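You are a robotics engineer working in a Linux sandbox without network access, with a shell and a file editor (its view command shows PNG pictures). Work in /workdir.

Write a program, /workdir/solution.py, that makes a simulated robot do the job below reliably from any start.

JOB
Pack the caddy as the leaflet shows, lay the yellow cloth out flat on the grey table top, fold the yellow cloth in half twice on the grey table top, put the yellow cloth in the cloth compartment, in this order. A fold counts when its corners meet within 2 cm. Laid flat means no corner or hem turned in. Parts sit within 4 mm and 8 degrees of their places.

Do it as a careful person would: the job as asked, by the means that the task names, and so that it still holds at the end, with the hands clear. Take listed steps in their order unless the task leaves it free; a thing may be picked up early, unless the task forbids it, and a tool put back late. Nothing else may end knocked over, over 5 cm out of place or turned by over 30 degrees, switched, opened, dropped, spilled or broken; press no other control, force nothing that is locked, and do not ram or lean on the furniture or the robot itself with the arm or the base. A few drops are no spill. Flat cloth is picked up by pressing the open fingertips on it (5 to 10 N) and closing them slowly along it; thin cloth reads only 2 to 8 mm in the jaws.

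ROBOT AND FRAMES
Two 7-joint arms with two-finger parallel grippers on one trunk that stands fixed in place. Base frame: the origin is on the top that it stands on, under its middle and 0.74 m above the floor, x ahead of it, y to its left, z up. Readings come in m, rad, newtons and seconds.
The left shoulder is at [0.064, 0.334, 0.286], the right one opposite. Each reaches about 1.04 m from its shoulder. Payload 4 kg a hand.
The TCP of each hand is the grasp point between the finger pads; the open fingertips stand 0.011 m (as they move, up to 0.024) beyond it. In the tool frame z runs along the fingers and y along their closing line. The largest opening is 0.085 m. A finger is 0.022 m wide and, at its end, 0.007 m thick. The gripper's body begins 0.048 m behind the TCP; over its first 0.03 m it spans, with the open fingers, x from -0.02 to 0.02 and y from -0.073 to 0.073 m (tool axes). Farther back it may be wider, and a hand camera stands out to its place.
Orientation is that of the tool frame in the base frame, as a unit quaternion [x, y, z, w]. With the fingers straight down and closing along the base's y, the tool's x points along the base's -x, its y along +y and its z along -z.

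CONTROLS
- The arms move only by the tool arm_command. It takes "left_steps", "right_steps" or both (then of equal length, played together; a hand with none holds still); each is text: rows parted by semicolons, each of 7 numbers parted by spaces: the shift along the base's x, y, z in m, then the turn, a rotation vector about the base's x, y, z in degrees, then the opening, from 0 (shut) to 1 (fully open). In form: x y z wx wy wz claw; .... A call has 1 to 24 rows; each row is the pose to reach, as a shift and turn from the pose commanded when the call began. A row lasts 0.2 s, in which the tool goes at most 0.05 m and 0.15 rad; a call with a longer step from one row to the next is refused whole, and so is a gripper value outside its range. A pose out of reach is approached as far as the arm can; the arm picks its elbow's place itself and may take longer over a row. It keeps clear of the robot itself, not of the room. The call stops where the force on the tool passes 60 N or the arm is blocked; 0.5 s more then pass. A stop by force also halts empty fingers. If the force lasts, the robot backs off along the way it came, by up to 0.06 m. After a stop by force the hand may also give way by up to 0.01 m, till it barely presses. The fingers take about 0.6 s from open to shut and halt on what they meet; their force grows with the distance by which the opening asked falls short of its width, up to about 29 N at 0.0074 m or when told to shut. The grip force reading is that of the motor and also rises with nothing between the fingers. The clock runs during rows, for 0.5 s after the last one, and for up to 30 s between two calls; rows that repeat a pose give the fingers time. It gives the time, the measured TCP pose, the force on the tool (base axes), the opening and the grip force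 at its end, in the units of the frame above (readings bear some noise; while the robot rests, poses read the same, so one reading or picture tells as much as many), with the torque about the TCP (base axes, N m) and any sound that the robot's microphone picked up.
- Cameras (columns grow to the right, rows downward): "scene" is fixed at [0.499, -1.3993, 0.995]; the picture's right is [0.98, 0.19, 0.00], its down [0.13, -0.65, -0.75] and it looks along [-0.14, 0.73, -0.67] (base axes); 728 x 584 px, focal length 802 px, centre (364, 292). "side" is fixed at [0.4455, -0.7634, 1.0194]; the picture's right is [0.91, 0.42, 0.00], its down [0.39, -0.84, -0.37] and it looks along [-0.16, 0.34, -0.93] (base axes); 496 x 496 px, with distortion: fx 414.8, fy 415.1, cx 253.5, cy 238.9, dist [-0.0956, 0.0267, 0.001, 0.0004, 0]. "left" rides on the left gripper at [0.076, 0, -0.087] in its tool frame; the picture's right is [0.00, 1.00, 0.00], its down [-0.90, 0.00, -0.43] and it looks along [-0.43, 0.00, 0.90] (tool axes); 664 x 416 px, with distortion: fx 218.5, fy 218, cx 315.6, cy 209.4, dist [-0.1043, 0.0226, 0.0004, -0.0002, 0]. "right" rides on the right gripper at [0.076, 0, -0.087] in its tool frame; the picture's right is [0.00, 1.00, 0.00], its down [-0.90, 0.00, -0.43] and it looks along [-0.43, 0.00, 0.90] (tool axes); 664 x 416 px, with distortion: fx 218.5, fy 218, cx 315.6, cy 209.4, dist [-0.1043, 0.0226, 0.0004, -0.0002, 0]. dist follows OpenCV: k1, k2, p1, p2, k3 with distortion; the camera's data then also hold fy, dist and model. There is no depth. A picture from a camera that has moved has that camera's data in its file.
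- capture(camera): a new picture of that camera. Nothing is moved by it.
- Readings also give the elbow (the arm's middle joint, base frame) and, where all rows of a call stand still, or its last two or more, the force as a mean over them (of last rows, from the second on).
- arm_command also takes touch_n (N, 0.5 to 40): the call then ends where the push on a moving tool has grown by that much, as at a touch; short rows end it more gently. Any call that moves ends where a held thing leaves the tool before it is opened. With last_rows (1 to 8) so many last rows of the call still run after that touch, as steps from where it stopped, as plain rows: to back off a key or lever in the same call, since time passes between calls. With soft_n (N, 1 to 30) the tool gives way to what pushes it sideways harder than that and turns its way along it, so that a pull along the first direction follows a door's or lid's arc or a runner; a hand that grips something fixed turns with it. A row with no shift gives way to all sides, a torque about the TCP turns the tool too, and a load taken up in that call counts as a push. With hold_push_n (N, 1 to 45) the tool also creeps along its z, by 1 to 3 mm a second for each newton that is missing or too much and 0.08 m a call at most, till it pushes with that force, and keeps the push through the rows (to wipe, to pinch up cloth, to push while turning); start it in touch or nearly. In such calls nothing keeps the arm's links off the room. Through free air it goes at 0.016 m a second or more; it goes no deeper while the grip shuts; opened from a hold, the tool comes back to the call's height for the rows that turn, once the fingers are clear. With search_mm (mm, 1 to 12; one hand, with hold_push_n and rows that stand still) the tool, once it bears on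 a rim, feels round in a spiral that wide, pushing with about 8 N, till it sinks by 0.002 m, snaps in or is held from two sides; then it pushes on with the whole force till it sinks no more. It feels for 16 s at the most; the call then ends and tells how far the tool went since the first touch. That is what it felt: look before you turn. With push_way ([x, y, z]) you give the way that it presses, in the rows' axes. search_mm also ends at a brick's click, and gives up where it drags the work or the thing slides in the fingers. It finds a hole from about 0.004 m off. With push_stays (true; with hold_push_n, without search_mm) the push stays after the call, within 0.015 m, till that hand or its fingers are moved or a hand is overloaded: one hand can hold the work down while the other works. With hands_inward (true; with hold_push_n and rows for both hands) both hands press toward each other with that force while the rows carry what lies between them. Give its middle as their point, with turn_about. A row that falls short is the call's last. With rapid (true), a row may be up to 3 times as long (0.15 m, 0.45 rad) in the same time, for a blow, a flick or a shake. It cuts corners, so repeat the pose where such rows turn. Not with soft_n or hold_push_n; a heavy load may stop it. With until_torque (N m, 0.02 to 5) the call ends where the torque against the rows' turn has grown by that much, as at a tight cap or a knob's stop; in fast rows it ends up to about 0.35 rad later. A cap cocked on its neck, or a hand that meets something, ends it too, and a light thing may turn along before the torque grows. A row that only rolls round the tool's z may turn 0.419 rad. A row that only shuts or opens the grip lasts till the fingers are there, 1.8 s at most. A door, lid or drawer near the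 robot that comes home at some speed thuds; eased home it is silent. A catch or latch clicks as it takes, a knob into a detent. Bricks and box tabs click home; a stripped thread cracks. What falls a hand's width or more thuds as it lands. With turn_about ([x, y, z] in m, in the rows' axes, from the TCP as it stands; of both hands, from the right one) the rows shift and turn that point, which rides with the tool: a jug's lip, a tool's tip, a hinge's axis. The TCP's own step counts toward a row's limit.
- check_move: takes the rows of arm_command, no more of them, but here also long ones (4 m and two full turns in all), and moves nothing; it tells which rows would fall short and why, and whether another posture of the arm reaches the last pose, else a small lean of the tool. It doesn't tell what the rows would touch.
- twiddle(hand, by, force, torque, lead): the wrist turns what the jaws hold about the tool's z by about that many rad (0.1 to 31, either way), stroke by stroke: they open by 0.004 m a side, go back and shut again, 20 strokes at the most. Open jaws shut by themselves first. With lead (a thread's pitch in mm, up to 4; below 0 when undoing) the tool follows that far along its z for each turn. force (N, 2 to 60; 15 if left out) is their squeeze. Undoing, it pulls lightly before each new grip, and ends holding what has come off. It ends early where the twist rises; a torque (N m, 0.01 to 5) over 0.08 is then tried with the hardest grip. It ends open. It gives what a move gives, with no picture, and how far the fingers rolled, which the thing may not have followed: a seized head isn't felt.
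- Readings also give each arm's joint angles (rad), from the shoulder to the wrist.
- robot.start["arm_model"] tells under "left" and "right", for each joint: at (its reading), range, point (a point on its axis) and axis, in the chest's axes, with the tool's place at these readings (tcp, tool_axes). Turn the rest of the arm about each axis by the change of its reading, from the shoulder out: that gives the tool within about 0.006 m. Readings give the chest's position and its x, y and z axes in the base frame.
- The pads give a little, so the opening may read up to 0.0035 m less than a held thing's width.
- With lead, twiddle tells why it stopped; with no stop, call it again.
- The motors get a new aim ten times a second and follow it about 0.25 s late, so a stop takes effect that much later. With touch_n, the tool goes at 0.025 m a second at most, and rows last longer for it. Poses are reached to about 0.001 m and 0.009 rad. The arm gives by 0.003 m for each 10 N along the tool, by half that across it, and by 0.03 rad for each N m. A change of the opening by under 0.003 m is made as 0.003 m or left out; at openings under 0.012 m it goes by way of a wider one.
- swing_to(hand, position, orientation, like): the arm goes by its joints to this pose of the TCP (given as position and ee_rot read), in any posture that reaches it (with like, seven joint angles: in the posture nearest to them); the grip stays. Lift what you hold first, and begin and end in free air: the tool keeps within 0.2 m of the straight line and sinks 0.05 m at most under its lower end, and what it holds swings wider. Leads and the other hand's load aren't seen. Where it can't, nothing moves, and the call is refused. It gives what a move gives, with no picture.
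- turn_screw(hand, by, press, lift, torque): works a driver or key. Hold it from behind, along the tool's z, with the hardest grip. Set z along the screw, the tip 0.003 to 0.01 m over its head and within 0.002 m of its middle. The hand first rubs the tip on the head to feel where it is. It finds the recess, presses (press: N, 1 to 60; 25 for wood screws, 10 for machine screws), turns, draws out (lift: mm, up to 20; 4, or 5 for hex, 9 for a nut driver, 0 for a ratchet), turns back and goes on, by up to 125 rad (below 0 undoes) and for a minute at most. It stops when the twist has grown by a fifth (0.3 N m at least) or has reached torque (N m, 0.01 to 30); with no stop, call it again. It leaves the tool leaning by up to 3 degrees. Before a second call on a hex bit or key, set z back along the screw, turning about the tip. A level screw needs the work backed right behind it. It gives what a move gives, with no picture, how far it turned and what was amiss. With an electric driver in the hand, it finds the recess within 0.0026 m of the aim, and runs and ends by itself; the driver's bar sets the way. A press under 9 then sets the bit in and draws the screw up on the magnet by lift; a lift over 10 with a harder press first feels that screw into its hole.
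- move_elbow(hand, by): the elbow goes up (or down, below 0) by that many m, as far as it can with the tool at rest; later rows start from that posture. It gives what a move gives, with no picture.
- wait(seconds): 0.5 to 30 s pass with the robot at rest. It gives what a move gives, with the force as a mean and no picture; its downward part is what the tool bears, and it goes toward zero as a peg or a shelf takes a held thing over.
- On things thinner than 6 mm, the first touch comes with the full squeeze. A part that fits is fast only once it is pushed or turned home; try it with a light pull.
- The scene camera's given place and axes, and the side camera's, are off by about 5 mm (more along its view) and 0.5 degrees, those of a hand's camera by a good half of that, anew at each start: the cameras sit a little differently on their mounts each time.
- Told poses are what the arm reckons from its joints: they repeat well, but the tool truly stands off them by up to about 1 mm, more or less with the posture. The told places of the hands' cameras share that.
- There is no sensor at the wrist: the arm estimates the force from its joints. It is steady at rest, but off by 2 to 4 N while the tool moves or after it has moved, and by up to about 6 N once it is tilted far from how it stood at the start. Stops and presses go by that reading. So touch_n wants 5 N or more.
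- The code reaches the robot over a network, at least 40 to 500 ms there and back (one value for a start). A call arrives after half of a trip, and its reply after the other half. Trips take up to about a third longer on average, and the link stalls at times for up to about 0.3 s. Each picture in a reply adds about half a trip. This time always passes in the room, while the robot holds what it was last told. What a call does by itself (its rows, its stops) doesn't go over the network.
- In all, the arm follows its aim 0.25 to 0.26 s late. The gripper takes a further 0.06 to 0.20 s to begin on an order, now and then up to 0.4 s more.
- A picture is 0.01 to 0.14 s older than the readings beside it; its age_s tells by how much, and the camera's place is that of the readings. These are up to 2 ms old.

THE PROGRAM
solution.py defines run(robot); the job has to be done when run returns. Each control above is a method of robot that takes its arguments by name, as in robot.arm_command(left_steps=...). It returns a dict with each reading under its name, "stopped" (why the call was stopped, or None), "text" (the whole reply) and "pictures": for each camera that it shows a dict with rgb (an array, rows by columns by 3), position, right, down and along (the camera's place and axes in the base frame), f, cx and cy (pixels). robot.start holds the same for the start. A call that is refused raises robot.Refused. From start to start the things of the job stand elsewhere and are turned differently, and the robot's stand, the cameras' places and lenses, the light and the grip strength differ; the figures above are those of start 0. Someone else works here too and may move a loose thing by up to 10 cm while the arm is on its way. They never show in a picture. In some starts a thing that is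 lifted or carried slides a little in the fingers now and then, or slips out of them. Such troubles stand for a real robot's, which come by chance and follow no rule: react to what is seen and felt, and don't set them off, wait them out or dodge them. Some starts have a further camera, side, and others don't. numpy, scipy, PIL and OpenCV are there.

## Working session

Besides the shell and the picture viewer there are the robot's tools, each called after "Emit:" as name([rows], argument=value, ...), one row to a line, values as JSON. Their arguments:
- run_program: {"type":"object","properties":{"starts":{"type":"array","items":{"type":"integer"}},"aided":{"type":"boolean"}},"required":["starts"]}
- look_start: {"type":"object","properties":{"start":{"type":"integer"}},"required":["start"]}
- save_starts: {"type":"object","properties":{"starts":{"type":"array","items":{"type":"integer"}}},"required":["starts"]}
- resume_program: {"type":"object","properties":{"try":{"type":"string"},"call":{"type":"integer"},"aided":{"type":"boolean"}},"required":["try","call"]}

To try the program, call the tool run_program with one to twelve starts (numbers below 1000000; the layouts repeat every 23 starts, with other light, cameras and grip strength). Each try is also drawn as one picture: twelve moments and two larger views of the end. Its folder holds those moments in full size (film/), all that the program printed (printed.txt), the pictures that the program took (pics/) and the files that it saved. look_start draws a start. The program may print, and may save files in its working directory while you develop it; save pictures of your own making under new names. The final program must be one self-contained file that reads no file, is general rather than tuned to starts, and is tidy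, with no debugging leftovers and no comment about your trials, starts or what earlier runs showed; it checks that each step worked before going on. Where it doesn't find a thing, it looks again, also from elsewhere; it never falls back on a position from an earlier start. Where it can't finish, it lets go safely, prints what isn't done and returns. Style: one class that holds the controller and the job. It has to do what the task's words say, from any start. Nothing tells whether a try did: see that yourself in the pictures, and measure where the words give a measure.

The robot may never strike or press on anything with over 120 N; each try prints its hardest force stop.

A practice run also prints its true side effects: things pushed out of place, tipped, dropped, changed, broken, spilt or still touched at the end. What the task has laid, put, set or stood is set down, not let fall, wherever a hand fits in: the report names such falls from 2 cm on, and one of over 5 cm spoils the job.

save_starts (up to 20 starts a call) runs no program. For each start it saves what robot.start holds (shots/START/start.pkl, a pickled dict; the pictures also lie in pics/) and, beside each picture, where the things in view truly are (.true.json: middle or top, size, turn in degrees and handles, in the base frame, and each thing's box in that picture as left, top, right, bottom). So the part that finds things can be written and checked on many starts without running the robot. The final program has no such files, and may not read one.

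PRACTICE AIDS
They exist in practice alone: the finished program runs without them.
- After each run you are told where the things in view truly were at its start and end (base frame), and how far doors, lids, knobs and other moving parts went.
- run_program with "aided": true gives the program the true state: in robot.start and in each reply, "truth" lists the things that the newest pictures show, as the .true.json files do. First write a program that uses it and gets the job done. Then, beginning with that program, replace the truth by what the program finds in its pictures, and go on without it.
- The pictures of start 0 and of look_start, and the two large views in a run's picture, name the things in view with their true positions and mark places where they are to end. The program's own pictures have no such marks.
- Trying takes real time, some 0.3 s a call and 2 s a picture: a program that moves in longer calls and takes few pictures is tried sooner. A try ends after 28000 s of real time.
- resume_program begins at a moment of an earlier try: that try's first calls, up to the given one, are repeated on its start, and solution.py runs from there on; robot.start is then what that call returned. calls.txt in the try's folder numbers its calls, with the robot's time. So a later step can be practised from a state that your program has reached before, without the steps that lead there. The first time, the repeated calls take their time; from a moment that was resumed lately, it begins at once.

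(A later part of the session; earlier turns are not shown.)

Emit:
run_program(starts=[98,99,100,101,102,103,104,105,106,107,108,109], aided=true)

```text
start 98: the program ran to its end; ended at 1062 s after 479 calls; force stops 0; side effects: none; picture: runs/084_start98/film.png
truly, at the start (base frame, m): optics caddy middle [0.532, -0.46, 0.014], turned -45.0 degrees; air blower middle [0.535, -0.745, 0.049], turned -173.0 degrees; lens cleaner bottle middle [0.463, -0.64, 0.044], turned 133.0 degrees; swab tube middle [0.384, -0.512, 0.04], turned -163.0 degrees; lens brush middle [0.236, -0.466, 0.037], turned -119.0 degrees; magnifying loupe middle [0.131, -0.394, 0.022], turned 152.0 degrees; blue cover glass pot middle [0.305, -0.569, 0.018], turned 68.0 degrees; orange cover glass pot middle [0.295, -0.34, 0.018], turned -112.0 degrees; yellow cloth middle [0.118, -0.204, 0.017], its own corners [[0.025, -0.216, 0.001], [0.093, -0.181, 0.001], [0.237, -0.16, 0.001], [0.152, -0.244, 0.001]], 21% lying open; grey table top top [0.354, -0.212, 0.0], turned -45.0 degrees; cloth compartment top [0.489, -0.416, 0.006], turned -45.0 degrees; leaflet middle [0.6, -0.172, 0.133], turned -47.0 degrees
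truly, at the end (base frame, m): optics caddy middle [0.532, -0.46, 0.014], turned -45.0 degrees; air blower middle [0.535, -0.745, 0.049], turned -173.0 degrees; lens cleaner bottle middle [0.463, -0.64, 0.044], turned 133.0 degrees; swab tube middle [0.384, -0.512, 0.04], turned -163.0 degrees; lens brush middle [0.236, -0.466, 0.037], turned -119.0 degrees; magnifying loupe middle [0.131, -0.394, 0.022], turned 152.0 degrees; blue cover glass pot middle [0.305, -0.569, 0.018], turned 68.0 degrees; orange cover glass pot middle [0.295, -0.34, 0.018], turned -112.0 degrees; yellow cloth middle [0.263, -0.039, 0.005], its own corners [[0.241, -0.185, 0.003], [0.235, -0.175, 0.001], [0.177, 0.075, 0.008], [0.177, 0.074, 0.007]], 44% lying open; grey table top top [0.354, -0.212, 0.0], turned -45.0 degrees; cloth compartment top [0.489, -0.416, 0.006], turned -45.0 degrees; leaflet middle [0.6, -0.172, 0.133], turned -47.0 degrees
; 20a 34A 75A 75A 75P 75A 95g13/11> 94g16/12s 95g14/11s 95g12/13s 95g12/13s 95g12/12s 95g12/13s 95g13/13 [S13Z 63s 63A] 99g8/8 HURRY
flat[234] S16 sides 282 275 271 277 z 3 8 1 11 >0
f1[243]568s m4 p 0.1 0.0
  o39lr l w19 h128,126 t-124,123 r w19 h128,128 t-119,127
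  hang w19,19 z19,21,20,29 | -8,13,-13 2,2,-4  | S18 143,286,146,290 0.99 g 6,1,1,6 ok >10
f2[284]644s m5 p 0.1 0.2
  o39lr l* w31 h127,129 t-125,-122,116,129 r w19 h129,129 t
  hang w31,19 z19,23,22,36 | -4,7,1 17,-8,1 -6,3,2 -6,-1,8 max 26  | S20 146,145,148,144 0.99 g 2,6,4,4 ok
stow[302] laid 5 z 16,17,22,7 wipes K 69,71,10 65,73,10 66,73,14 68,73,7 max 5 DONE

unfold 25a 41; 41A 60A 94g15/5> 94g13/4 HURRY
flat[394] S27 sides 262 277 279 278 z 1 1 1 1 >28
f1[403]916s m9 p 0.1 0.1
  o39lr l w19 h130,129 t-128,125 r w19 h120,124 t-119,121
  hang w19,19 z26,25,19,21 | 4,9,3 2,-8,2  | S29 292,138,281,151 0.95 g 6,8,3,1 BAD >9
f2[429]974s m5 p 0.1 0.2
  o39lr l* w19 h130,132 t-125,-119,124,135 r w19 h134,116 t
  o39rl l* w19 h122,129 t-120,-118,123,136 r w28 h114,124 t
  o36l l* w19 h126,128 t-123,-122,121,132 r w28 h115,123 t
  o42l l* w96 h127,124 t-123,-122,116,128 r w28 h114,122 t
  o39l l* w105 h124,123 t-123,-121,117,127 r w28 h114,122 t MISSNot done: lay out, fold and stow the cloth (time cap).
 end 1062s

start 99: the program ran to its end; ended at 925 s after 437 calls; force stops 0; side effects: none; picture: runs/084_start99/film.png
truly, at the start (base frame, m): optics caddy middle [0.519, -0.446, 0.014], turned -46.0 degrees; air blower middle [0.253, -0.414, 0.049], turned -16.0 degrees; lens cleaner bottle middle [0.33, -0.328, 0.044], turned -40.0 degrees; swab tube middle [0.347, -0.594, 0.04], turned 163.0 degrees; lens brush middle [0.278, -0.559, 0.037], turned 138.0 degrees; magnifying loupe middle [0.231, -0.494, 0.022], turned -160.0 degrees; blue cover glass pot middle [0.429, -0.647, 0.018], turned -55.0 degrees; orange cover glass pot middle [0.363, -0.508, 0.018], turned 6.0 degrees; yellow cloth middle [0.169, -0.144, 0.018], its own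 corners [[0.097, -0.094, 0.001], [0.172, -0.12, 0.001], [0.295, -0.178, 0.001], [0.146, -0.207, 0.001]], 22% lying open; grey table top top [0.354, -0.212, 0.0], turned -45.0 degrees; cloth compartment top [0.476, -0.402, 0.006], turned -46.0 degrees; leaflet middle [0.622, -0.189, 0.133], turned -49.0 degrees
truly, at the end (base frame, m): optics caddy middle [0.519, -0.446, 0.014], turned -46.0 degrees; air blower middle [0.253, -0.414, 0.049], turned -16.0 degrees; lens cleaner bottle middle [0.33, -0.328, 0.044], turned -40.0 degrees; swab tube middle [0.347, -0.594, 0.04], turned 163.0 degrees; lens brush middle [0.278, -0.559, 0.037], turned 138.0 degrees; magnifying loupe middle [0.231, -0.494, 0.022], turned -160.0 degrees; blue cover glass pot middle [0.429, -0.647, 0.018], turned -55.0 degrees; orange cover glass pot middle [0.363, -0.508, 0.018], turned 6.0 degrees; yellow cloth middle [0.229, -0.056, 0.002], its own corners [[0.36, 0.057, 0.001], [0.374, -0.032, 0.003], [0.099, -0.035, 0.002], [0.094, 0.02, 0.001]], 64% lying open; grey table top top [0.354, -0.212, 0.0], turned -45.0 degrees; cloth compartment top [0.476, -0.402, 0.006], turned -46.0 degrees; leaflet middle [0.622, -0.189, 0.133], turned -49.0 degrees
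; 22a 47A 54A 96g11/6> 95g11/7X 98g6/7 HURRY
flat[93] S5 sides 277 286 284 283 z 1 1 1 1 >1
f1[102]248s m8 p 0.0 0.0
  o39lr l w19 h132,118 t-127,124 r w19 h133,127 t-128,127
  hang w19,19 z18,17,20,22 | 3,6,0 7,-5,-1  | S7 287,143,289,146 0.99 g 4,2,2,2 ok
f2[129]293s m7 p 0.2 0.1
  o39lr l w27 h123,131 t r* w19 h132,129 t-131,-122,125,128
  o39r l w27 h124,141 t r* w19 h127,128 t-126,-121,125,128
  o36lr l w27 h123,135 t r* w19 h125,128 t-124,-121,120,121
  o42r l w27 h123,142 t r* w19 h127,123 t-126,-118,105,115
  o39lr l w27 h123,144 t r* w19 h129,125 t-130,-121,104,116 MISS | S8 273,142,283,144 0.99 g 2,10,6,5 BAD
unfold 49A 96g37/37; 96g37/37s 97g30/33> 95g34/20s 97g32/32 [S14Z 63s 64A] 98g10/7 HURRY
flat[281] S17 sides 282 275 280 277 z 1 1 2 8 >7
f1[290]639s m12 p 0.0 0.0
  o39lr l w19 h132,123 t-125,125 r w19 h133,126 t-122,123
  hang w19,19 z17,24,26,28 | 3,-6,-2 3,8,-11  | S19 292,147,291,142 0.98 g 7,2,1,9 ok
f2[315]676s m5 p 0.2 0.1
  o39lr l w19 h128,135 t r* w19 h134,135 t-130,-120,125,128
  o39r l w19 h127,136 t r* w19 h134,129 t-130,-120,121,121
  o36r l w19 h129,135 t r* w19 h129,127 t-124,-118,119,119
  o42r l w19 h129,137 t r* w19 h123,128 t-117,-111,120,120
  o39r l w19 h129,147 t r* w19 h126,122 t-122,-116,103,115 MISS | S20 254,145,272,138 1.01 g 2,10,7,18 BAD
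unfold 46A 93g60/63; 93g61/63> 92g62/61s 92g65/63 [S25Z 64sNot done: lay out, fold and stow the cloth (time cap).
 end 925s

start 100: the program ran to its end; ended at 1032 s after 469 calls; force stops 0; side effects: none; picture: runs/084_start100/film.png
truly, at the start (base frame, m): optics caddy middle [0.501, -0.44, 0.014], turned -47.0 degrees; air blower middle [0.644, -0.646, 0.049], turned 70.0 degrees; lens cleaner bottle middle [0.356, -0.508, 0.044], turned -176.0 degrees; swab tube middle [0.228, -0.43, 0.04], turned -159.0 degrees; lens brush middle [0.451, -0.688, 0.037], turned -91.0 degrees; magnifying loupe middle [0.321, -0.588, 0.022], turned -53.0 degrees; blue cover glass pot middle [0.209, -0.365, 0.018], turned -42.0 degrees; orange cover glass pot middle [0.376, -0.654, 0.018], turned -74.0 degrees; yellow cloth middle [0.145, -0.167, 0.018], its own corners [[0.084, -0.135, 0.001], [0.142, -0.139, 0.008], [0.267, -0.221, 0.001], [0.146, -0.207, 0.004]], 19% lying open; grey table top top [0.354, -0.212, 0.0], turned -45.0 degrees; cloth compartment top [0.459, -0.394, 0.006], turned -47.0 degrees; leaflet middle [0.669, -0.234, 0.133], turned -50.0 degrees
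truly, at the end (base frame, m): optics caddy middle [0.5, -0.44, 0.014], turned -47.0 degrees; air blower middle [0.626, -0.484, 0.055], turned 11.0 degrees; lens cleaner bottle middle [0.59, -0.439, 0.05], turned 168.0 degrees; swab tube middle [0.554, -0.472, 0.046], turned -109.0 degrees; lens brush middle [0.52, -0.504, 0.043], turned -11.0 degrees; magnifying loupe middle [0.49, -0.534, 0.028], turned -134.0 degrees; blue cover glass pot middle [0.58, -0.529, 0.024], turned -35.0 degrees; orange cover glass pot middle [0.535, -0.571, 0.024], turned -66.0 degrees; yellow cloth middle [0.156, 0.041, 0.009], its own corners [[0.033, -0.094, 0.001], [0.252, -0.006, 0.003], [0.1, 0.162, 0.001], [0.097, 0.173, 0.002]], 55% lying open; grey table top top [0.354, -0.212, 0.0], turned -45.0 degrees; cloth compartment top [0.459, -0.394, 0.006], turned -47.0 degrees; leaflet middle [0.669, -0.234, 0.133], turned -50.0 degrees
packed 246s []; 18a 36A 52A 98g12/10> 96g15/9s 98g10/9s 98g5/4 HURRY
flat[224] S6 sides 281 276 278 278 z 1 13 1 1 >9
f1[233]483s m17 p 0.1 0.0
  return _methods._mean(a, axis=axis, dtype=dtype,
  ret = um.true_divide(
 l w20 h0,0 t-126,118 r w20 h126,125 t-127,126
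  hang w20,20 z17,29,20,17 | 1,0,-1 21,-10,0  | S8 291,145,282,147 0.99 g 2,2,3,5 ok
f2[252]522s m6 p 0.2 0.1
  o39lr l* w32 h0,0 t-122,-113,127,127 r w27 h137,127 t
  hang w32,27 z17,30,30,19 | -4,5,1 -4,3,1 -1,5,1 8,-13,3 max 22  | S9 146,145,145,148 0.99 g 3,2,3,6 ok
stow[270] laid 15 z 14,16,14,7 wipes K -64,90,7 -64,87,8 -66,88,8 -63,91,7 max 4 DONE

unfold 26a 32; 32A 32A 31a 34A 51A 74A 97g7/4 HURRY
flat[407] S19 sides 285 281 275 286 z 2 1 2 2
f1[407]901s m19 p 0.1 0.1
  o39lr l w20 h0,0 t-110,131 r w20 h125,132 t-126,129
  hang w20,20 z18,24,7,38 | 6,6,4 -28,-7,2  | S20 145,287,151,285 0.98 g 5,1,1,7 BAD
unfold 51A 43ANot done: lay out, fold and stow the cloth (time cap).
 end 1032s

start 101: the program ran to its end; ended at 1003 s after 467 calls; force stops 0; side effects: none; picture: runs/084_start101/film.png
truly, at the start (base frame, m): optics caddy middle [0.518, -0.438, 0.014], turned -48.0 degrees; air blower middle [0.532, -0.684, 0.049], turned 76.0 degrees; lens cleaner bottle middle [0.212, -0.45, 0.044], turned -111.0 degrees; swab tube middle [0.479, -0.723, 0.04], turned 127.0 degrees; lens brush middle [0.271, -0.471, 0.037], turned 41.0 degrees; magnifying loupe middle [0.207, -0.537, 0.022], turned -85.0 degrees; blue cover glass pot middle [0.465, -0.636, 0.018], turned -145.0 degrees; orange cover glass pot middle [0.396, -0.555, 0.018], turned -142.0 degrees; yellow cloth middle [0.143, -0.167, 0.019], its own corners [[0.059, -0.178, 0.001], [0.142, -0.197, 0.001], [0.278, -0.154, 0.001], [0.154, -0.221, 0.001]], 21% lying open; grey table top top [0.354, -0.212, 0.0], turned -45.0 degrees; cloth compartment top [0.477, -0.392, 0.006], turned -48.0 degrees; leaflet middle [0.646, -0.212, 0.133], turned -51.0 degrees
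truly, at the end (base frame, m): optics caddy middle [0.518, -0.438, 0.014], turned -48.0 degrees; air blower middle [0.532, -0.684, 0.049], turned 76.0 degrees; lens cleaner bottle middle [0.212, -0.45, 0.044], turned -111.0 degrees; swab tube middle [0.479, -0.723, 0.04], turned 127.0 degrees; lens brush middle [0.271, -0.471, 0.037], turned 41.0 degrees; magnifying loupe middle [0.207, -0.537, 0.022], turned -85.0 degrees; blue cover glass pot middle [0.465, -0.636, 0.018], turned -145.0 degrees; orange cover glass pot middle [0.396, -0.555, 0.018], turned -142.0 degrees; yellow cloth middle [0.18, -0.017, 0.002], its own corners [[0.295, -0.177, 0.001], [0.022, -0.129, 0.003], [0.068, 0.145, 0.001], [0.318, 0.085, 0.011]], 93% lying open; grey table top top [0.354, -0.212, 0.0], turned -45.0 degrees; cloth compartment top [0.477, -0.392, 0.006], turned -48.0 degrees; leaflet middle [0.646, -0.212, 0.133], turned -51.0 degrees
; 21a 22a 30A 29a 43A 84A 89g36/14> 88g38/16s 91g28/11s 92g30/14s 95g28/12s 95g28/12 [S11Z 64s 63A] 99g9/6 HURRY
flat[201] S14 sides 279 279 277 271 z 1 5 1 13 >22
f1[210]489s m11 p 0.1 0.1
  o39lr l w20 h121,123 t-117,128 r w20 h125,124 t-122,117
  hang w20,20 z24,26,23,29 | 4,-8,0 1,17,-10  | S16 265,142,291,140 1.02 g 0,3,12,15 BAD
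unfold 49A 98g12/9; 98g13/9s 99g4/5 HURRY
flat[265] S20 sides 276 281 275 275 z 1 7 1 11 >-6
f1[274]629s m11 p 0.0 0.0
  o39lr l w20 h124,122 t-124,122 r w20 h129,129 t-128,120
  hang w20,20 z20,24,19,25 | -1,6,-11 16,-14,-7  | S22 288,142,293,143 1.01 g 2,6,1,4 ok >-75
f2[309]693s m6 p 0.1 0.2
  o39lr l* w20 h132,131 t-124,-120,123,136 r w20 h168,136 t
  o39rl l* w20 h126,124 t-120,-116,120,129 r w27 h138,140 t
  o36l l* w20 h124,128 t-119,-115,123,134 r w27 h136,138 t
  o42l l* w105 h123,121 t-115,-112,112,126 r w27 h134,143 t
  o39l l* w105 h123,121 t-116,-112,109,125 r w27 h133,145 t MISS | S24 271,143,269,144 0.99 g 11,7,1,8 BAD
unfold 47A 45A 51A; 50A 53ANot done: lay out, fold and stow the cloth (time cap).
 end 1003s

start 102: the program ran to its end; ended at 1025 s after 453 calls; force stops 0; side effects: none; picture: runs/084_start102/film.png
truly, at the start (base frame, m): optics caddy middle [0.411, -0.376, 0.014], turned -43.0 degrees; air blower middle [0.587, -0.709, 0.049], turned -5.0 degrees; lens cleaner bottle middle [0.244, -0.449, 0.044], turned -147.0 degrees; swab tube middle [0.284, -0.53, 0.04], turned 171.0 degrees; lens brush middle [0.486, -0.725, 0.037], turned 168.0 degrees; magnifying loupe middle [0.356, -0.573, 0.022], turned 50.0 degrees; blue cover glass pot middle [0.412, -0.653, 0.018], turned 136.0 degrees; orange cover glass pot middle [0.624, -0.533, 0.018], turned -45.0 degrees; yellow cloth middle [0.145, -0.157, 0.017], its own corners [[0.065, -0.112, 0.001], [0.135, -0.14, 0.001], [0.273, -0.175, 0.001], [0.136, -0.218, 0.001]], 22% lying open; grey table top top [0.354, -0.212, 0.0], turned -45.0 degrees; cloth compartment top [0.366, -0.334, 0.006], turned -43.0 degrees; leaflet middle [0.571, -0.115, 0.133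], turned -42.0 degrees
truly, at the end (base frame, m): optics caddy middle [0.424, -0.406, 0.014], turned -40.0 degrees; air blower middle [0.587, -0.709, 0.049], turned -5.0 degrees; lens cleaner bottle middle [0.244, -0.449, 0.044], turned -147.0 degrees; swab tube middle [0.284, -0.53, 0.04], turned 171.0 degrees; lens brush middle [0.486, -0.725, 0.037], turned 168.0 degrees; magnifying loupe middle [0.356, -0.573, 0.022], turned 50.0 degrees; blue cover glass pot middle [0.412, -0.653, 0.018], turned 136.0 degrees; orange cover glass pot middle [0.624, -0.533, 0.018], turned -45.0 degrees; yellow cloth middle [0.258, 0.024, 0.002], its own corners [[0.195, 0.163, 0.003], [0.19, -0.116, 0.001], [0.189, -0.118, 0.007], [0.203, 0.16, 0.02]], 51% lying open; grey table top top [0.354, -0.212, 0.0], turned -45.0 degrees; cloth compartment top [0.377, -0.366, 0.006], turned -40.0 degrees; leaflet middle [0.571, -0.115, 0.133], turned -42.0 degrees
; 21a 39A 91g18/6> 92g18/6P 96g16/6s 97g4/5 HURRY
flat[80] S5 sides 281 282 282 276 z 14 1 3 3 >20 >4
f1[98]260s m7 p 0.0 0.2
  o39lr l w20 h131,130 t-127,126 r w20 h127,129 t-128,124
  hang w20,20 z23,19,20,17 | 5,4,0 3,-3,-1  | S8 292,144,286,139 0.98 g 4,5,3,13 ok >1
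f2[126]325s m3 p 0.1 0.2
  o39lr l* w20 h138,142 t-131,-125,127,141 r w17 h152,145 t
  o39l l* w20 h129,129 t-123,-110,116,128 r w17 h144,146 t
  o36l l* w26 h129,130 t-123,-112,111,127 r w17 h144,148 t
  hang w26,17 z17,37,34,18 | 11,6,2 7,5,4 -8,-2,9 -10,-9,11 max 26  | S10 156,138,148,138 1.02 g 12,3,6,4 BAD
stow[164] laid 21 z 33,7,23,35 wipes >7 K 79,62,13 67,44,7 67,80,8 79,61,13 max 35 DONE

unfold 26a 50; 50A 49A 82P 86P 95g17/13> 94g19/13X 96g15/13X 97g14/13s 97g13/12 [S23Z 59A] 87g33/4> 86A 93g22/11> 93g21/11P 95g17/12s 96g8/7 HURRY
flat[420] S30 sides 272 275 280 276 z 6 1 1 14
f1[420]982s m2 p 0.2 0.0
  o39lr l w17 h136,129 t-119,124 r w20 h130,129 t-124,121
  hang w17,20 z19,23,20,31 | -8,3,-17 1,-2,-6 Not done: lay out, fold and stow the cloth (time cap).
 end 1025s

start 103: the program ran to its end; ended at 1022 s after 461 calls; force stops 0; side effects: none; picture: runs/084_start103/film.png
truly, at the start (base frame, m): optics caddy middle [0.477, -0.429, 0.014], turned -43.0 degrees; air blower middle [0.28, -0.481, 0.049], turned -8.0 degrees; lens cleaner bottle middle [0.452, -0.686, 0.044], turned 139.0 degrees; swab tube middle [0.381, -0.656, 0.04], turned -22.0 degrees; lens brush middle [0.527, -0.665, 0.037], turned 41.0 degrees; magnifying loupe middle [0.181, -0.444, 0.022], turned -2.0 degrees; blue cover glass pot middle [0.343, -0.607, 0.018], turned -133.0 degrees; orange cover glass pot middle [0.663, -0.68, 0.018], turned -84.0 degrees; yellow cloth middle [0.16, -0.147, 0.017], its own corners [[0.073, -0.16, 0.001], [0.14, -0.139, 0.001], [0.288, -0.116, 0.001], [0.18, -0.174, 0.012]], 19% lying open; grey table top top [0.354, -0.212, 0.0], turned -45.0 degrees; cloth compartment top [0.432, -0.386, 0.006], turned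 -43.0 degrees; leaflet middle [0.601, -0.227, 0.133], turned -46.0 degrees
truly, at the end (base frame, m): optics caddy middle [0.477, -0.429, 0.014], turned -43.0 degrees; air blower middle [0.28, -0.481, 0.049], turned -8.0 degrees; lens cleaner bottle middle [0.452, -0.686, 0.044], turned 139.0 degrees; swab tube middle [0.381, -0.656, 0.04], turned -22.0 degrees; lens brush middle [0.527, -0.665, 0.037], turned 41.0 degrees; magnifying loupe middle [0.181, -0.444, 0.022], turned -2.0 degrees; blue cover glass pot middle [0.343, -0.607, 0.018], turned -133.0 degrees; orange cover glass pot middle [0.663, -0.68, 0.018], turned -84.0 degrees; yellow cloth middle [0.259, -0.079, 0.004], its own corners [[0.228, 0.072, 0.001], [0.229, 0.072, 0.005], [0.167, -0.205, 0.001], [0.181, -0.197, 0.001]], 48% lying open; grey table top top [0.354, -0.212, 0.0], turned -45.0 degrees; cloth compartment top [0.432, -0.386, 0.006], turned -43.0 degrees; leaflet middle [0.601, -0.227, 0.133], turned -46.0 degrees
; 19A 42A 67A 88g31/14> 88g35/26s 89g27/14s 89g26/14 [S6Z 60s 61] 61A 67P 69P 73P 73A 97g11/5 HURRY
flat[222] S14 sides 278 277 281 278 z 1 1 1 10
f1[222]522s m6 p 0.2 0.0
  o39lr l w20 h120,125 t-125,127 r w20 h129,128 t-124,126
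  hang w20,20 z19,24,18,21 | 1,2,-10 4,-4,-2  | S15 284,145,289,146 0.99 g 5,3,1,2 ok >-9
f2[257]599s m0 p 0.1 0.1
  o39lr l w24 h122,129 t r* w20 h136,129 t-132,-124,125,127
  o39r l w24 h121,134 t r* w20 h135,130 t-132,-124,125,130
  o36rl l w24 h120,129 t r* w20 h133,131 t-129,-122,124,131
  o42r l w24 h119,132 t r* w28 h122,131 t-117,-113,108,125
  hang w24,28 z19,22,41,28 | -11,-3,1 -2,-5,1 23,14,1 -10,-6,13 max 38  | S17 147,158,151,146 1.00 g 4,21,3,4 BAD
unfold 28a 27a 27a; 50A 61A 88g36/9> 94g12/9P 95g12/8 HURRY
flat[404] S25 sides 271 285 272 265 z 1 3 1 14 >16
f1[413]939s m8 p 0.0 0.3
  o39lr l w20 h124,118 t-123,120 r w15 h121,139 t-123,121
  o39r l w20 h122,118 t-124,125 r w20 h122,123 t-123,107
  hang w20,20 z21,26,23,34 | -1,1,-4 14,-8,0  | S27 139,267,138,284 1.01 g 11,2,2,11 BAD >-1Not done: lay out, fold and stow the cloth (time cap).
 end 1022s

start 104: the program ran to its end; ended at 1020 s after 438 calls; force stops 0; side effects: none; picture: runs/084_start104/film.png
truly, at the start (base frame, m): optics caddy middle [0.52, -0.439, 0.014], turned -47.0 degrees; air blower middle [0.649, -0.655, 0.049], turned -101.0 degrees; lens cleaner bottle middle [0.267, -0.437, 0.044], turned 1.0 degrees; swab tube middle [0.18, -0.441, 0.04], turned -17.0 degrees; lens brush middle [0.328, -0.527, 0.037], turned -32.0 degrees; magnifying loupe middle [0.197, -0.368, 0.022], turned 10.0 degrees; blue cover glass pot middle [0.237, -0.503, 0.018], turned 150.0 degrees; orange cover glass pot middle [0.448, -0.645, 0.018], turned 112.0 degrees; yellow cloth middle [0.196, -0.173, 0.018], its own corners [[0.107, -0.186, 0.001], [0.173, -0.155, 0.001], [0.326, -0.14, 0.001], [0.212, -0.205, 0.007]], 20% lying open; grey table top top [0.354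, -0.212, 0.0], turned -45.0 degrees; cloth compartment top [0.478, -0.394, 0.006], turned -47.0 degrees; leaflet middle [0.58, -0.13, 0.133], turned -45.0 degrees
truly, at the end (base frame, m): optics caddy middle [0.52, -0.439, 0.014], turned -47.0 degrees; air blower middle [0.649, -0.655, 0.049], turned -101.0 degrees; lens cleaner bottle middle [0.267, -0.437, 0.044], turned 1.0 degrees; swab tube middle [0.18, -0.441, 0.04], turned -17.0 degrees; lens brush middle [0.328, -0.527, 0.037], turned -32.0 degrees; magnifying loupe middle [0.197, -0.368, 0.022], turned 10.0 degrees; blue cover glass pot middle [0.237, -0.503, 0.018], turned 150.0 degrees; orange cover glass pot middle [0.448, -0.645, 0.018], turned 112.0 degrees; yellow cloth middle [0.199, -0.029, 0.002], its own corners [[0.066, 0.117, 0.002], [0.057, -0.16, 0.002], [0.323, -0.172, 0.006], [0.343, 0.102, 0.009]], 96% lying open; grey table top top [0.354, -0.212, 0.0], turned -45.0 degrees; cloth compartment top [0.478, -0.394, 0.006], turned -47.0 degrees; leaflet middle [0.585, -0.128, 0.133], turned -46.0 degrees
; 19a 22A 46A 87g28/11> 86A 88g38/24> 88g38/22s 89g24/8s 88g25/7X 85A 92g31/21> 92g30/22s 95g25/10s 95g27/10 [S13Z 60s 60] 60a 60A 97g22/11> 97g23/12s 97g6/8 HURRY
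flat[278] S20 sides 272 275 273 276 z 4 16 1 10 >16
f1[287]696s m3 p 0.1 0.1
  o39lr l w22 h125,118 t-126,109 r w19 h139,129 t-119,124
  hang w22,19 z21,30,23,44 | 4,2,-18 43,-11,0  | S22 138,284,140,293 1.04 g 2,2,5,19 ok >-91
f2[325]774s m7 p 0.3 0.0
  o39lr l w30 h155,119 t-121 r* w19 h132,139 t-130,-121,117,118
  o39rl l w30 h137,147 t-117 r* w19 h130,135 t-128,-124,114,115
  o36r l w30 h138,147 t r* w19 h129,126 t-126,-121,105,110
  o42r l w30 h139,146 t-115 r* w19 h129,124 t-127,-123,103,111
  o39r l w30 h140,147 t-116 r* w96 h127,126 t-126,-122,106,113 MISS | S24 260,145,279,138 1.05 g 3,3,21,3 BAD
unfold 49A 95g22/11; 94g22/11> 94g14/11P 96g11/12s 96g11/11sNot done: lay out, fold and stow the cloth (time cap).
 end 1020s

start 105: the program ran to its end; ended at 996 s after 435 calls; force stops 0; side effects: none; picture: runs/084_start105/film.png
truly, at the start (base frame, m): optics caddy middle [0.505, -0.438, 0.014], turned -50.0 degrees; air blower middle [0.58, -0.691, 0.049], turned 110.0 degrees; lens cleaner bottle middle [0.262, -0.354, 0.044], turned 55.0 degrees; swab tube middle [0.517, -0.723, 0.04], turned -164.0 degrees; lens brush middle [0.392, -0.668, 0.037], turned -77.0 degrees; magnifying loupe middle [0.156, -0.416, 0.022], turned -71.0 degrees; blue cover glass pot middle [0.325, -0.488, 0.018], turned 129.0 degrees; orange cover glass pot middle [0.405, -0.595, 0.018], turned -96.0 degrees; yellow cloth middle [0.14, -0.243, 0.016], its own corners [[0.083, -0.2, 0.001], [0.145, -0.255, 0.002], [0.269, -0.294, 0.001], [0.124, -0.297, 0.001]], 21% lying open; grey table top top [0.354, -0.212, 0.0], turned -45.0 degrees; cloth compartment top [0.466, -0.391, 0.006], turned -50.0 degrees; leaflet middle [0.653, -0.217, 0.133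], turned -47.0 degrees
truly, at the end (base frame, m): optics caddy middle [0.505, -0.438, 0.014], turned -50.0 degrees; air blower middle [0.58, -0.691, 0.049], turned 110.0 degrees; lens cleaner bottle middle [0.262, -0.354, 0.044], turned 55.0 degrees; swab tube middle [0.517, -0.723, 0.04], turned -164.0 degrees; lens brush middle [0.392, -0.668, 0.037], turned -77.0 degrees; magnifying loupe middle [0.156, -0.416, 0.022], turned -71.0 degrees; blue cover glass pot middle [0.325, -0.488, 0.018], turned 129.0 degrees; orange cover glass pot middle [0.405, -0.595, 0.018], turned -96.0 degrees; yellow cloth middle [0.214, 0.013, 0.007], its own corners [[0.215, 0.217, 0.002], [0.266, -0.03, 0.017], [0.204, -0.176, 0.009], [0.215, -0.016, 0.001]], 60% lying open; grey table top top [0.354, -0.212, 0.0], turned -45.0 degrees; cloth compartment top [0.466, -0.391, 0.006], turned -50.0 degrees; leaflet middle [0.653, -0.217, 0.133], turned -47.0 degrees
; 20a 38A 90g23/7> 93g17/6X 97g6/5
flat[72] S4 sides 286 286 286 270 z 1 1 3 3
f1[72]168s m10 p 0.1 0.0
  o39lr l w19 h126,121 t-127,128 r w19 h121,126 t-119,121
  hang w19,19 z23,18,21,27 | 2,2,0 1,1,-1  | S5 289,142,287,145 1.00 g 2,1,4,3 ok
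f2[91]216s m3 p 0.2 0.1
  o39lr l* w35 h125,131 t-126,-124,129,130 r w29 h130,133 t
  hang w35,29 z34,21,18,19 | 16,3,1 -8,4,1 -2,-12,1 -5,4,2 max 24  | S6 142,148,146,144 0.99 g 1,0,3,3 ok
stow[109] laid 29 z 12,16,12,10 wipes >12 K 52,69,10 63,92,8 64,93,7 54,69,7 max 27 DONE

unfold 21a 26a 29a; 37A 43A 67A 71A 72P 76P 80P 83X 86g18/5> 86X 98g16/7s 98g3/4 HURRY
flat[342] S23 sides 279 282 276 282 z 2 10 13 10 >7
f1[351]817s m11 p 0.0 0.0
  o39lr l w19 h122,134 t-125,120 r w19 h130,131 t-128,121
  hang w19,19 z18,24,30,23 | 7,-1,0 1,1,-10  | S25 289,144,288,144 0.98 g 5,2,1,1 ok
f2[375]850s m7 p 0.1 0.2
  o39lr l w32 h135,131 t r* w32 h130,136 t-125,-111,126,128
  hang w32,29 z38,19,18,31 | -1,-1,1 9,14,5 -1,-5,5 -7,-8,8 max 27  | S26 148,143,147,155 1.00 g 17,4,3,8 BAD
stow[393] laid 13 z 31,19,12,7 wipes K -83,73,13 -70,82,14 -69,72,10 -70,74,7 max 16 DONE

unfold 27aNot done: lay out, fold and stow the cloth (time cap).
 end 996s

start 106: the program ran to its end; ended at 1013 s after 366 calls; force stops 0; side effects: lens cloth is still touched; picture: runs/084_start106/film.png
truly, at the start (base frame, m): optics caddy middle [0.485, -0.4, 0.014], turned -44.0 degrees; air blower middle [0.571, -0.626, 0.049], turned -153.0 degrees; lens cleaner bottle middle [0.343, -0.595, 0.044], turned -175.0 degrees; swab tube middle [0.519, -0.694, 0.04], turned 105.0 degrees; lens brush middle [0.416, -0.567, 0.037], turned -106.0 degrees; magnifying loupe middle [0.265, -0.398, 0.022], turned 43.0 degrees; blue cover glass pot middle [0.552, -0.766, 0.018], turned 135.0 degrees; orange cover glass pot middle [0.322, -0.508, 0.018], turned -165.0 degrees; yellow cloth middle [0.192, -0.175, 0.017], its own corners [[0.122, -0.129, 0.001], [0.193, -0.181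, 0.001], [0.316, -0.208, 0.001], [0.193, -0.228, 0.001]], 21% lying open; grey table top top [0.354, -0.212, 0.0], turned -45.0 degrees; cloth compartment top [0.44, -0.357, 0.006], turned -44.0 degrees; leaflet middle [0.558, -0.142, 0.133], turned -40.0 degrees
truly, at the end (base frame, m): optics caddy middle [0.485, -0.4, 0.014], turned -44.0 degrees; air blower middle [0.571, -0.626, 0.049], turned -153.0 degrees; lens cleaner bottle middle [0.343, -0.595, 0.044], turned -175.0 degrees; swab tube middle [0.519, -0.694, 0.04], turned 105.0 degrees; lens brush middle [0.416, -0.567, 0.037], turned -106.0 degrees; magnifying loupe middle [0.265, -0.398, 0.022], turned 43.0 degrees; blue cover glass pot middle [0.552, -0.766, 0.018], turned 135.0 degrees; orange cover glass pot middle [0.322, -0.508, 0.018], turned -165.0 degrees; yellow cloth middle [0.002, -0.015, 0.071], its own corners [[-0.001, 0.042, 0.088], [-0.019, -0.068, 0.02], [-0.072, -0.07, 0.001], [0.007, 0.049, 0.061]], 17% lying open; grey table top top [0.354, -0.212, 0.0], turned -45.0 degrees; cloth compartment top [0.44, -0.357, 0.006], turned -44.0 degrees; leaflet middle [0.558, -0.142, 0.133], turned -40.0 degrees
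; 20a 31A 31A 36a 40A 44a 36A 58A 77A 77A 76P 78P 80A 81X 82A 88g29/26> 83X 83A 77a 78A 81A 27 18 21A 16 16Not done: lay out, fold and stow the cloth (time cap).
 end 1013s

start 107: the program ran to its end; ended at 1032 s after 504 calls; force stops 0; side effects: none; picture: runs/084_start107/film.png
truly, at the start (base frame, m): optics caddy middle [0.517, -0.444, 0.014], turned -45.0 degrees; air blower middle [0.416, -0.566, 0.049], turned 168.0 degrees; lens cleaner bottle middle [0.306, -0.334, 0.044], turned 116.0 degrees; swab tube middle [0.61, -0.705, 0.04], turned -43.0 degrees; lens brush middle [0.169, -0.359, 0.037], turned -110.0 degrees; magnifying loupe middle [0.304, -0.582, 0.022], turned -10.0 degrees; blue cover glass pot middle [0.326, -0.469, 0.018], turned 83.0 degrees; orange cover glass pot middle [0.466, -0.688, 0.018], turned 113.0 degrees; yellow cloth middle [0.19, -0.188, 0.021], its own corners [[0.112, -0.167, 0.001], [0.188, -0.192, 0.001], [0.319, -0.215, 0.001], [0.167, -0.176, 0.052]], 18% lying open; grey table top top [0.354, -0.212, 0.0], turned -45.0 degrees; cloth compartment top [0.474, -0.4, 0.006], turned -45.0 degrees; leaflet middle [0.59, -0.16, 0.133], turned -52.0 degrees
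truly, at the end (base frame, m): optics caddy middle [0.517, -0.452, 0.014], turned -45.0 degrees; air blower middle [0.644, -0.492, 0.055], turned -63.0 degrees; lens cleaner bottle middle [0.607, -0.446, 0.05], turned 116.0 degrees; swab tube middle [0.572, -0.482, 0.046], turned -43.0 degrees; lens brush middle [0.538, -0.515, 0.043], turned -22.0 degrees; magnifying loupe middle [0.509, -0.546, 0.028], turned -92.0 degrees; blue cover glass pot middle [0.6, -0.539, 0.024], turned 83.0 degrees; orange cover glass pot middle [0.556, -0.583, 0.024], turned 113.0 degrees; yellow cloth middle [0.229, -0.072, 0.003], its own corners [[0.347, 0.085, 0.008], [0.09, 0.047, 0.011], [0.101, -0.229, 0.002], [0.383, -0.187, 0.001]], 93% lying open; grey table top top [0.354, -0.212, 0.0], turned -45.0 degrees; cloth compartment top [0.473, -0.408, 0.006], turned -45.0 degrees; leaflet middle [0.59, -0.16, 0.133], turned -52.0 degrees
packed 263s ['lens ']; 18a 29A 44A 84A 91g20/5> 91g18/6X 95g13/4P 96g6/4 HURRY
flat[269] S7 sides 274 279 277 284 z 2 5 15 1 >28
f1[278]532s m8 p 0.1 0.1
  o39lr l w20 h130,121 t-124,124 r w20 h138,113 t-123,106
  o39r l w20 h130,120 t-124,125 r w20 h136,114 t-120,108
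  o36r l w20 h130,121 t-124,124 r w20 h124,126 t-115,121
  hang w20,20 z26,24,28,22 | 8,13,-2 -3,-12,-11  | S9 142,264,138,301 0.97 g 10,1,3,11 BAD >2
f2[331]626s m4 p 0.0 0.3
  o39lr l w27 h132,123 t r* w20 h128,129 t-127,-124,110,129
  o39r l w27 h129,128 t r* w27 h126,128 t-123,-120,111,127
  hang w27,27 z20,48,37,21 | -15,-1,1 41,-14,1 -17,4,2 -9,11,18 max 60  | S11 137,146,143,157 1.03 g 12,6,6,8 BAD
unfold 27a 34; 34a 38A 48A 84A 93g17/11s 94g13/12s 96g14/15s 96g6/5 HURRY
flat[495] S21 sides 275 274 282 278 z 8 11 3 1 >56Not done: lay out, fold and stow the cloth (time cap).
 end 1032s

start 108: the program ran to its end; ended at 1022 s after 458 calls; force stops 0; side effects: none; picture: runs/084_start108/film.png
truly, at the start (base frame, m): optics caddy middle [0.473, -0.422, 0.014], turned -40.0 degrees; air blower middle [0.556, -0.707, 0.049], turned -114.0 degrees; lens cleaner bottle middle [0.323, -0.546, 0.044], turned -150.0 degrees; swab tube middle [0.326, -0.626, 0.04], turned -104.0 degrees; lens brush middle [0.303, -0.306, 0.037], turned -50.0 degrees; magnifying loupe middle [0.297, -0.483, 0.022], turned -22.0 degrees; blue cover glass pot middle [0.187, -0.437, 0.018], turned 162.0 degrees; orange cover glass pot middle [0.424, -0.64, 0.018], turned 62.0 degrees; yellow cloth middle [0.126, -0.145, 0.02], its own corners [[0.044, -0.106, 0.001], [0.129, -0.143, 0.001], [0.257, -0.172, 0.001], [0.095, -0.225, 0.001]], 23% lying open; grey table top top [0.354, -0.212, 0.0], turned -45.0 degrees; cloth compartment top [0.425, -0.382, 0.006], turned -40.0 degrees; leaflet middle [0.638, -0.209, 0.133], turned -44.0 degrees
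truly, at the end (base frame, m): optics caddy middle [0.473, -0.422, 0.014], turned -40.0 degrees; air blower middle [0.556, -0.707, 0.049], turned -114.0 degrees; lens cleaner bottle middle [0.323, -0.546, 0.044], turned -150.0 degrees; swab tube middle [0.326, -0.626, 0.04], turned -104.0 degrees; lens brush middle [0.303, -0.306, 0.037], turned -50.0 degrees; magnifying loupe middle [0.297, -0.483, 0.022], turned -22.0 degrees; blue cover glass pot middle [0.187, -0.437, 0.018], turned 162.0 degrees; orange cover glass pot middle [0.424, -0.64, 0.018], turned 62.0 degrees; yellow cloth middle [0.223, -0.085, 0.002], its own corners [[0.066, -0.208, 0.004], [0.334, -0.225, 0.014], [0.379, 0.043, 0.005], [0.107, 0.066, 0.001]], 95% lying open; grey table top top [0.354, -0.212, 0.0], turned -45.0 degrees; cloth compartment top [0.425, -0.382, 0.006], turned -40.0 degrees; leaflet middle [0.638, -0.209, 0.133], turned -44.0 degrees
; 24a 50A 75A 74A 87g32/15> 94g23/15s 94g22/13 [S6Z 56s 56A] 98g10/4 HURRY
flat[152] S9 sides 281 284 271 277 z 1 9 3 9 >25
f1[161]370s m5 p 0.1 0.0
  o39lr l w20 h117,129 t-122,117 r w20 h131,125 t-123,124
  hang w20,20 z20,21,21,29 | -2,2,-11 10,-5,1  | S11 145,288,145,294 0.99 g 5,1,1,4 ok >59
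f2[189]438s m7 p 0.1 0.2
  o39lr l w24 h136,122 t r* w24 h124,125 t-121,-107,114,116
  o39rl l w24 h134,128 t r* w20 h125,123 t-120,-109,109,116
  o36r l w24 h136,133 t r* w24 h121,124 t-115,-104,108,119
  o42r l w24 h136,134 t r* w20 h119,124 t-110,-101,104,119
  o39r l w24 h135,134 t r* w27 h118,124 t-107,-96,104,121
  hang w24,27 z18,45,75,42 | 25,-12,1 -26,1,3 -11,-9,6 11,20,9 max 52  | S13 152,148,137,155 1.02 g 29,10,9,6 BAD
unfold 27a 29a 38; 38A 51A 95g23/8> 94g28/11s 96g19/11s 96g19/14X 97g17/11s 97g17/10 [S24Z 63s 64A] 97g16/3> 96g18/4X 99g12/5 HURRY
flat[441] S29 sides 268 275 283 282 z 4 15 5 2 >17 >-4Not done: lay out, fold and stow the cloth (time cap).
 end 1022s

start 109: the program ran to its end; ended at 1030 s after 428 calls; force stops 0; side effects: none; picture: runs/084_start109/film.png
truly, at the start (base frame, m): optics caddy middle [0.545, -0.496, 0.014], turned 137.0 degrees; air blower middle [0.521, -0.694, 0.049], turned 102.0 degrees; lens cleaner bottle middle [0.247, -0.345, 0.044], turned -49.0 degrees; swab tube middle [0.13, -0.422, 0.04], turned 17.0 degrees; lens brush middle [0.308, -0.537, 0.037], turned 128.0 degrees; magnifying loupe middle [0.375, -0.282, 0.022], turned 116.0 degrees; blue cover glass pot middle [0.258, -0.431, 0.018], turned -108.0 degrees; orange cover glass pot middle [0.432, -0.642, 0.018], turned -20.0 degrees; yellow cloth middle [0.131, -0.12, 0.021], its own corners [[0.035, -0.149, 0.001], [0.096, -0.113, 0.001], [0.261, -0.09, 0.001], [0.154, -0.15, 0.018]], 19% lying open; grey table top top [0.318, -0.177, 0.0], turned -45.0 degrees; cloth compartment top [0.59, -0.538, 0.006], turned 137.0 degrees; leaflet middle [0.585, -0.176, 0.133], turned -55.0 degrees
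truly, at the end (base frame, m): optics caddy middle [0.545, -0.496, 0.014], turned 137.0 degrees; air blower middle [0.521, -0.694, 0.049], turned 102.0 degrees; lens cleaner bottle middle [0.247, -0.345, 0.044], turned -49.0 degrees; swab tube middle [0.13, -0.422, 0.04], turned 17.0 degrees; lens brush middle [0.308, -0.537, 0.037], turned 128.0 degrees; magnifying loupe middle [0.375, -0.282, 0.022], turned 116.0 degrees; blue cover glass pot middle [0.258, -0.431, 0.018], turned -108.0 degrees; orange cover glass pot middle [0.432, -0.642, 0.018], turned -20.0 degrees; yellow cloth middle [0.184, 0.09, 0.005], its own corners [[0.262, 0.095, 0.001], [0.007, 0.137, 0.012], [0.164, -0.093, 0.009], [0.218, 0.08, 0.001]], 63% lying open; grey table top top [0.318, -0.177, 0.0], turned -45.0 degrees; cloth compartment top [0.59, -0.538, 0.006], turned 137.0 degrees; leaflet middle [0.585, -0.176, 0.133], turned -55.0 degrees
; 19a 34A 59A 91g20/4> 91g23/8P 92g19/4X 91g18/6X 98g3/4 HURRY
flat[112] S7 sides 283 284 283 280 z 5 1 11 1 >14
f1[121]321s m5 p 0.0 0.1
  o39lr l w19 h126,130 t-125,124 r w19 h137,120 t-139,109
  o39r l w19 h125,131 t-124,126 r w19 h134,120 t-134,108
  hang w19,19 z25,20,40,4 | 3,-17,-5 35,19,0  | S9 297,143,285,152 1.00 g 23,4,0,3 BAD
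unfold 53; 53A 49A 61A 91g16/5> 90g18/4P 92g15/6X 95g13/5s 96g9/5 HURRY
flat[266] S18 sides 275 280 277 275 z 7 7 4 2 >29
f1[275]668s m10 p 0.1 0.1
  o39lr l w19 h128,131 t-120,120 r w24 h124,133 t-127,122
  hang w19,24 z25,23,22,26 | 4,7,-4 3,-10,-1  | S20 290,138,261,145 1.00 g 6,17,1,1 BAD >77
f2[309]744s m6 p 0.1 0.3
  o39lr l* w32 h130,129 t-127,-123,117,124 r w16 h131,111 t
  o39r l* w32 h130,126 t-127,-123,115,124 r w24 h126,109 t
  o36r l* w32 h130,115 t-127,-123,115,124 r w19 h119,111 t
  hang w32,19 z22,26,24,37 | 15,-13,1 -5,-12,2 -5,5,5 -5,20,6 max 43  | S22 139,147,140,156 1.05 g 9,3,7,9 BAD
unfold 27a 31; 31A 55ANot done: lay out, fold and stow the cloth (time cap).
 end 1030s
```

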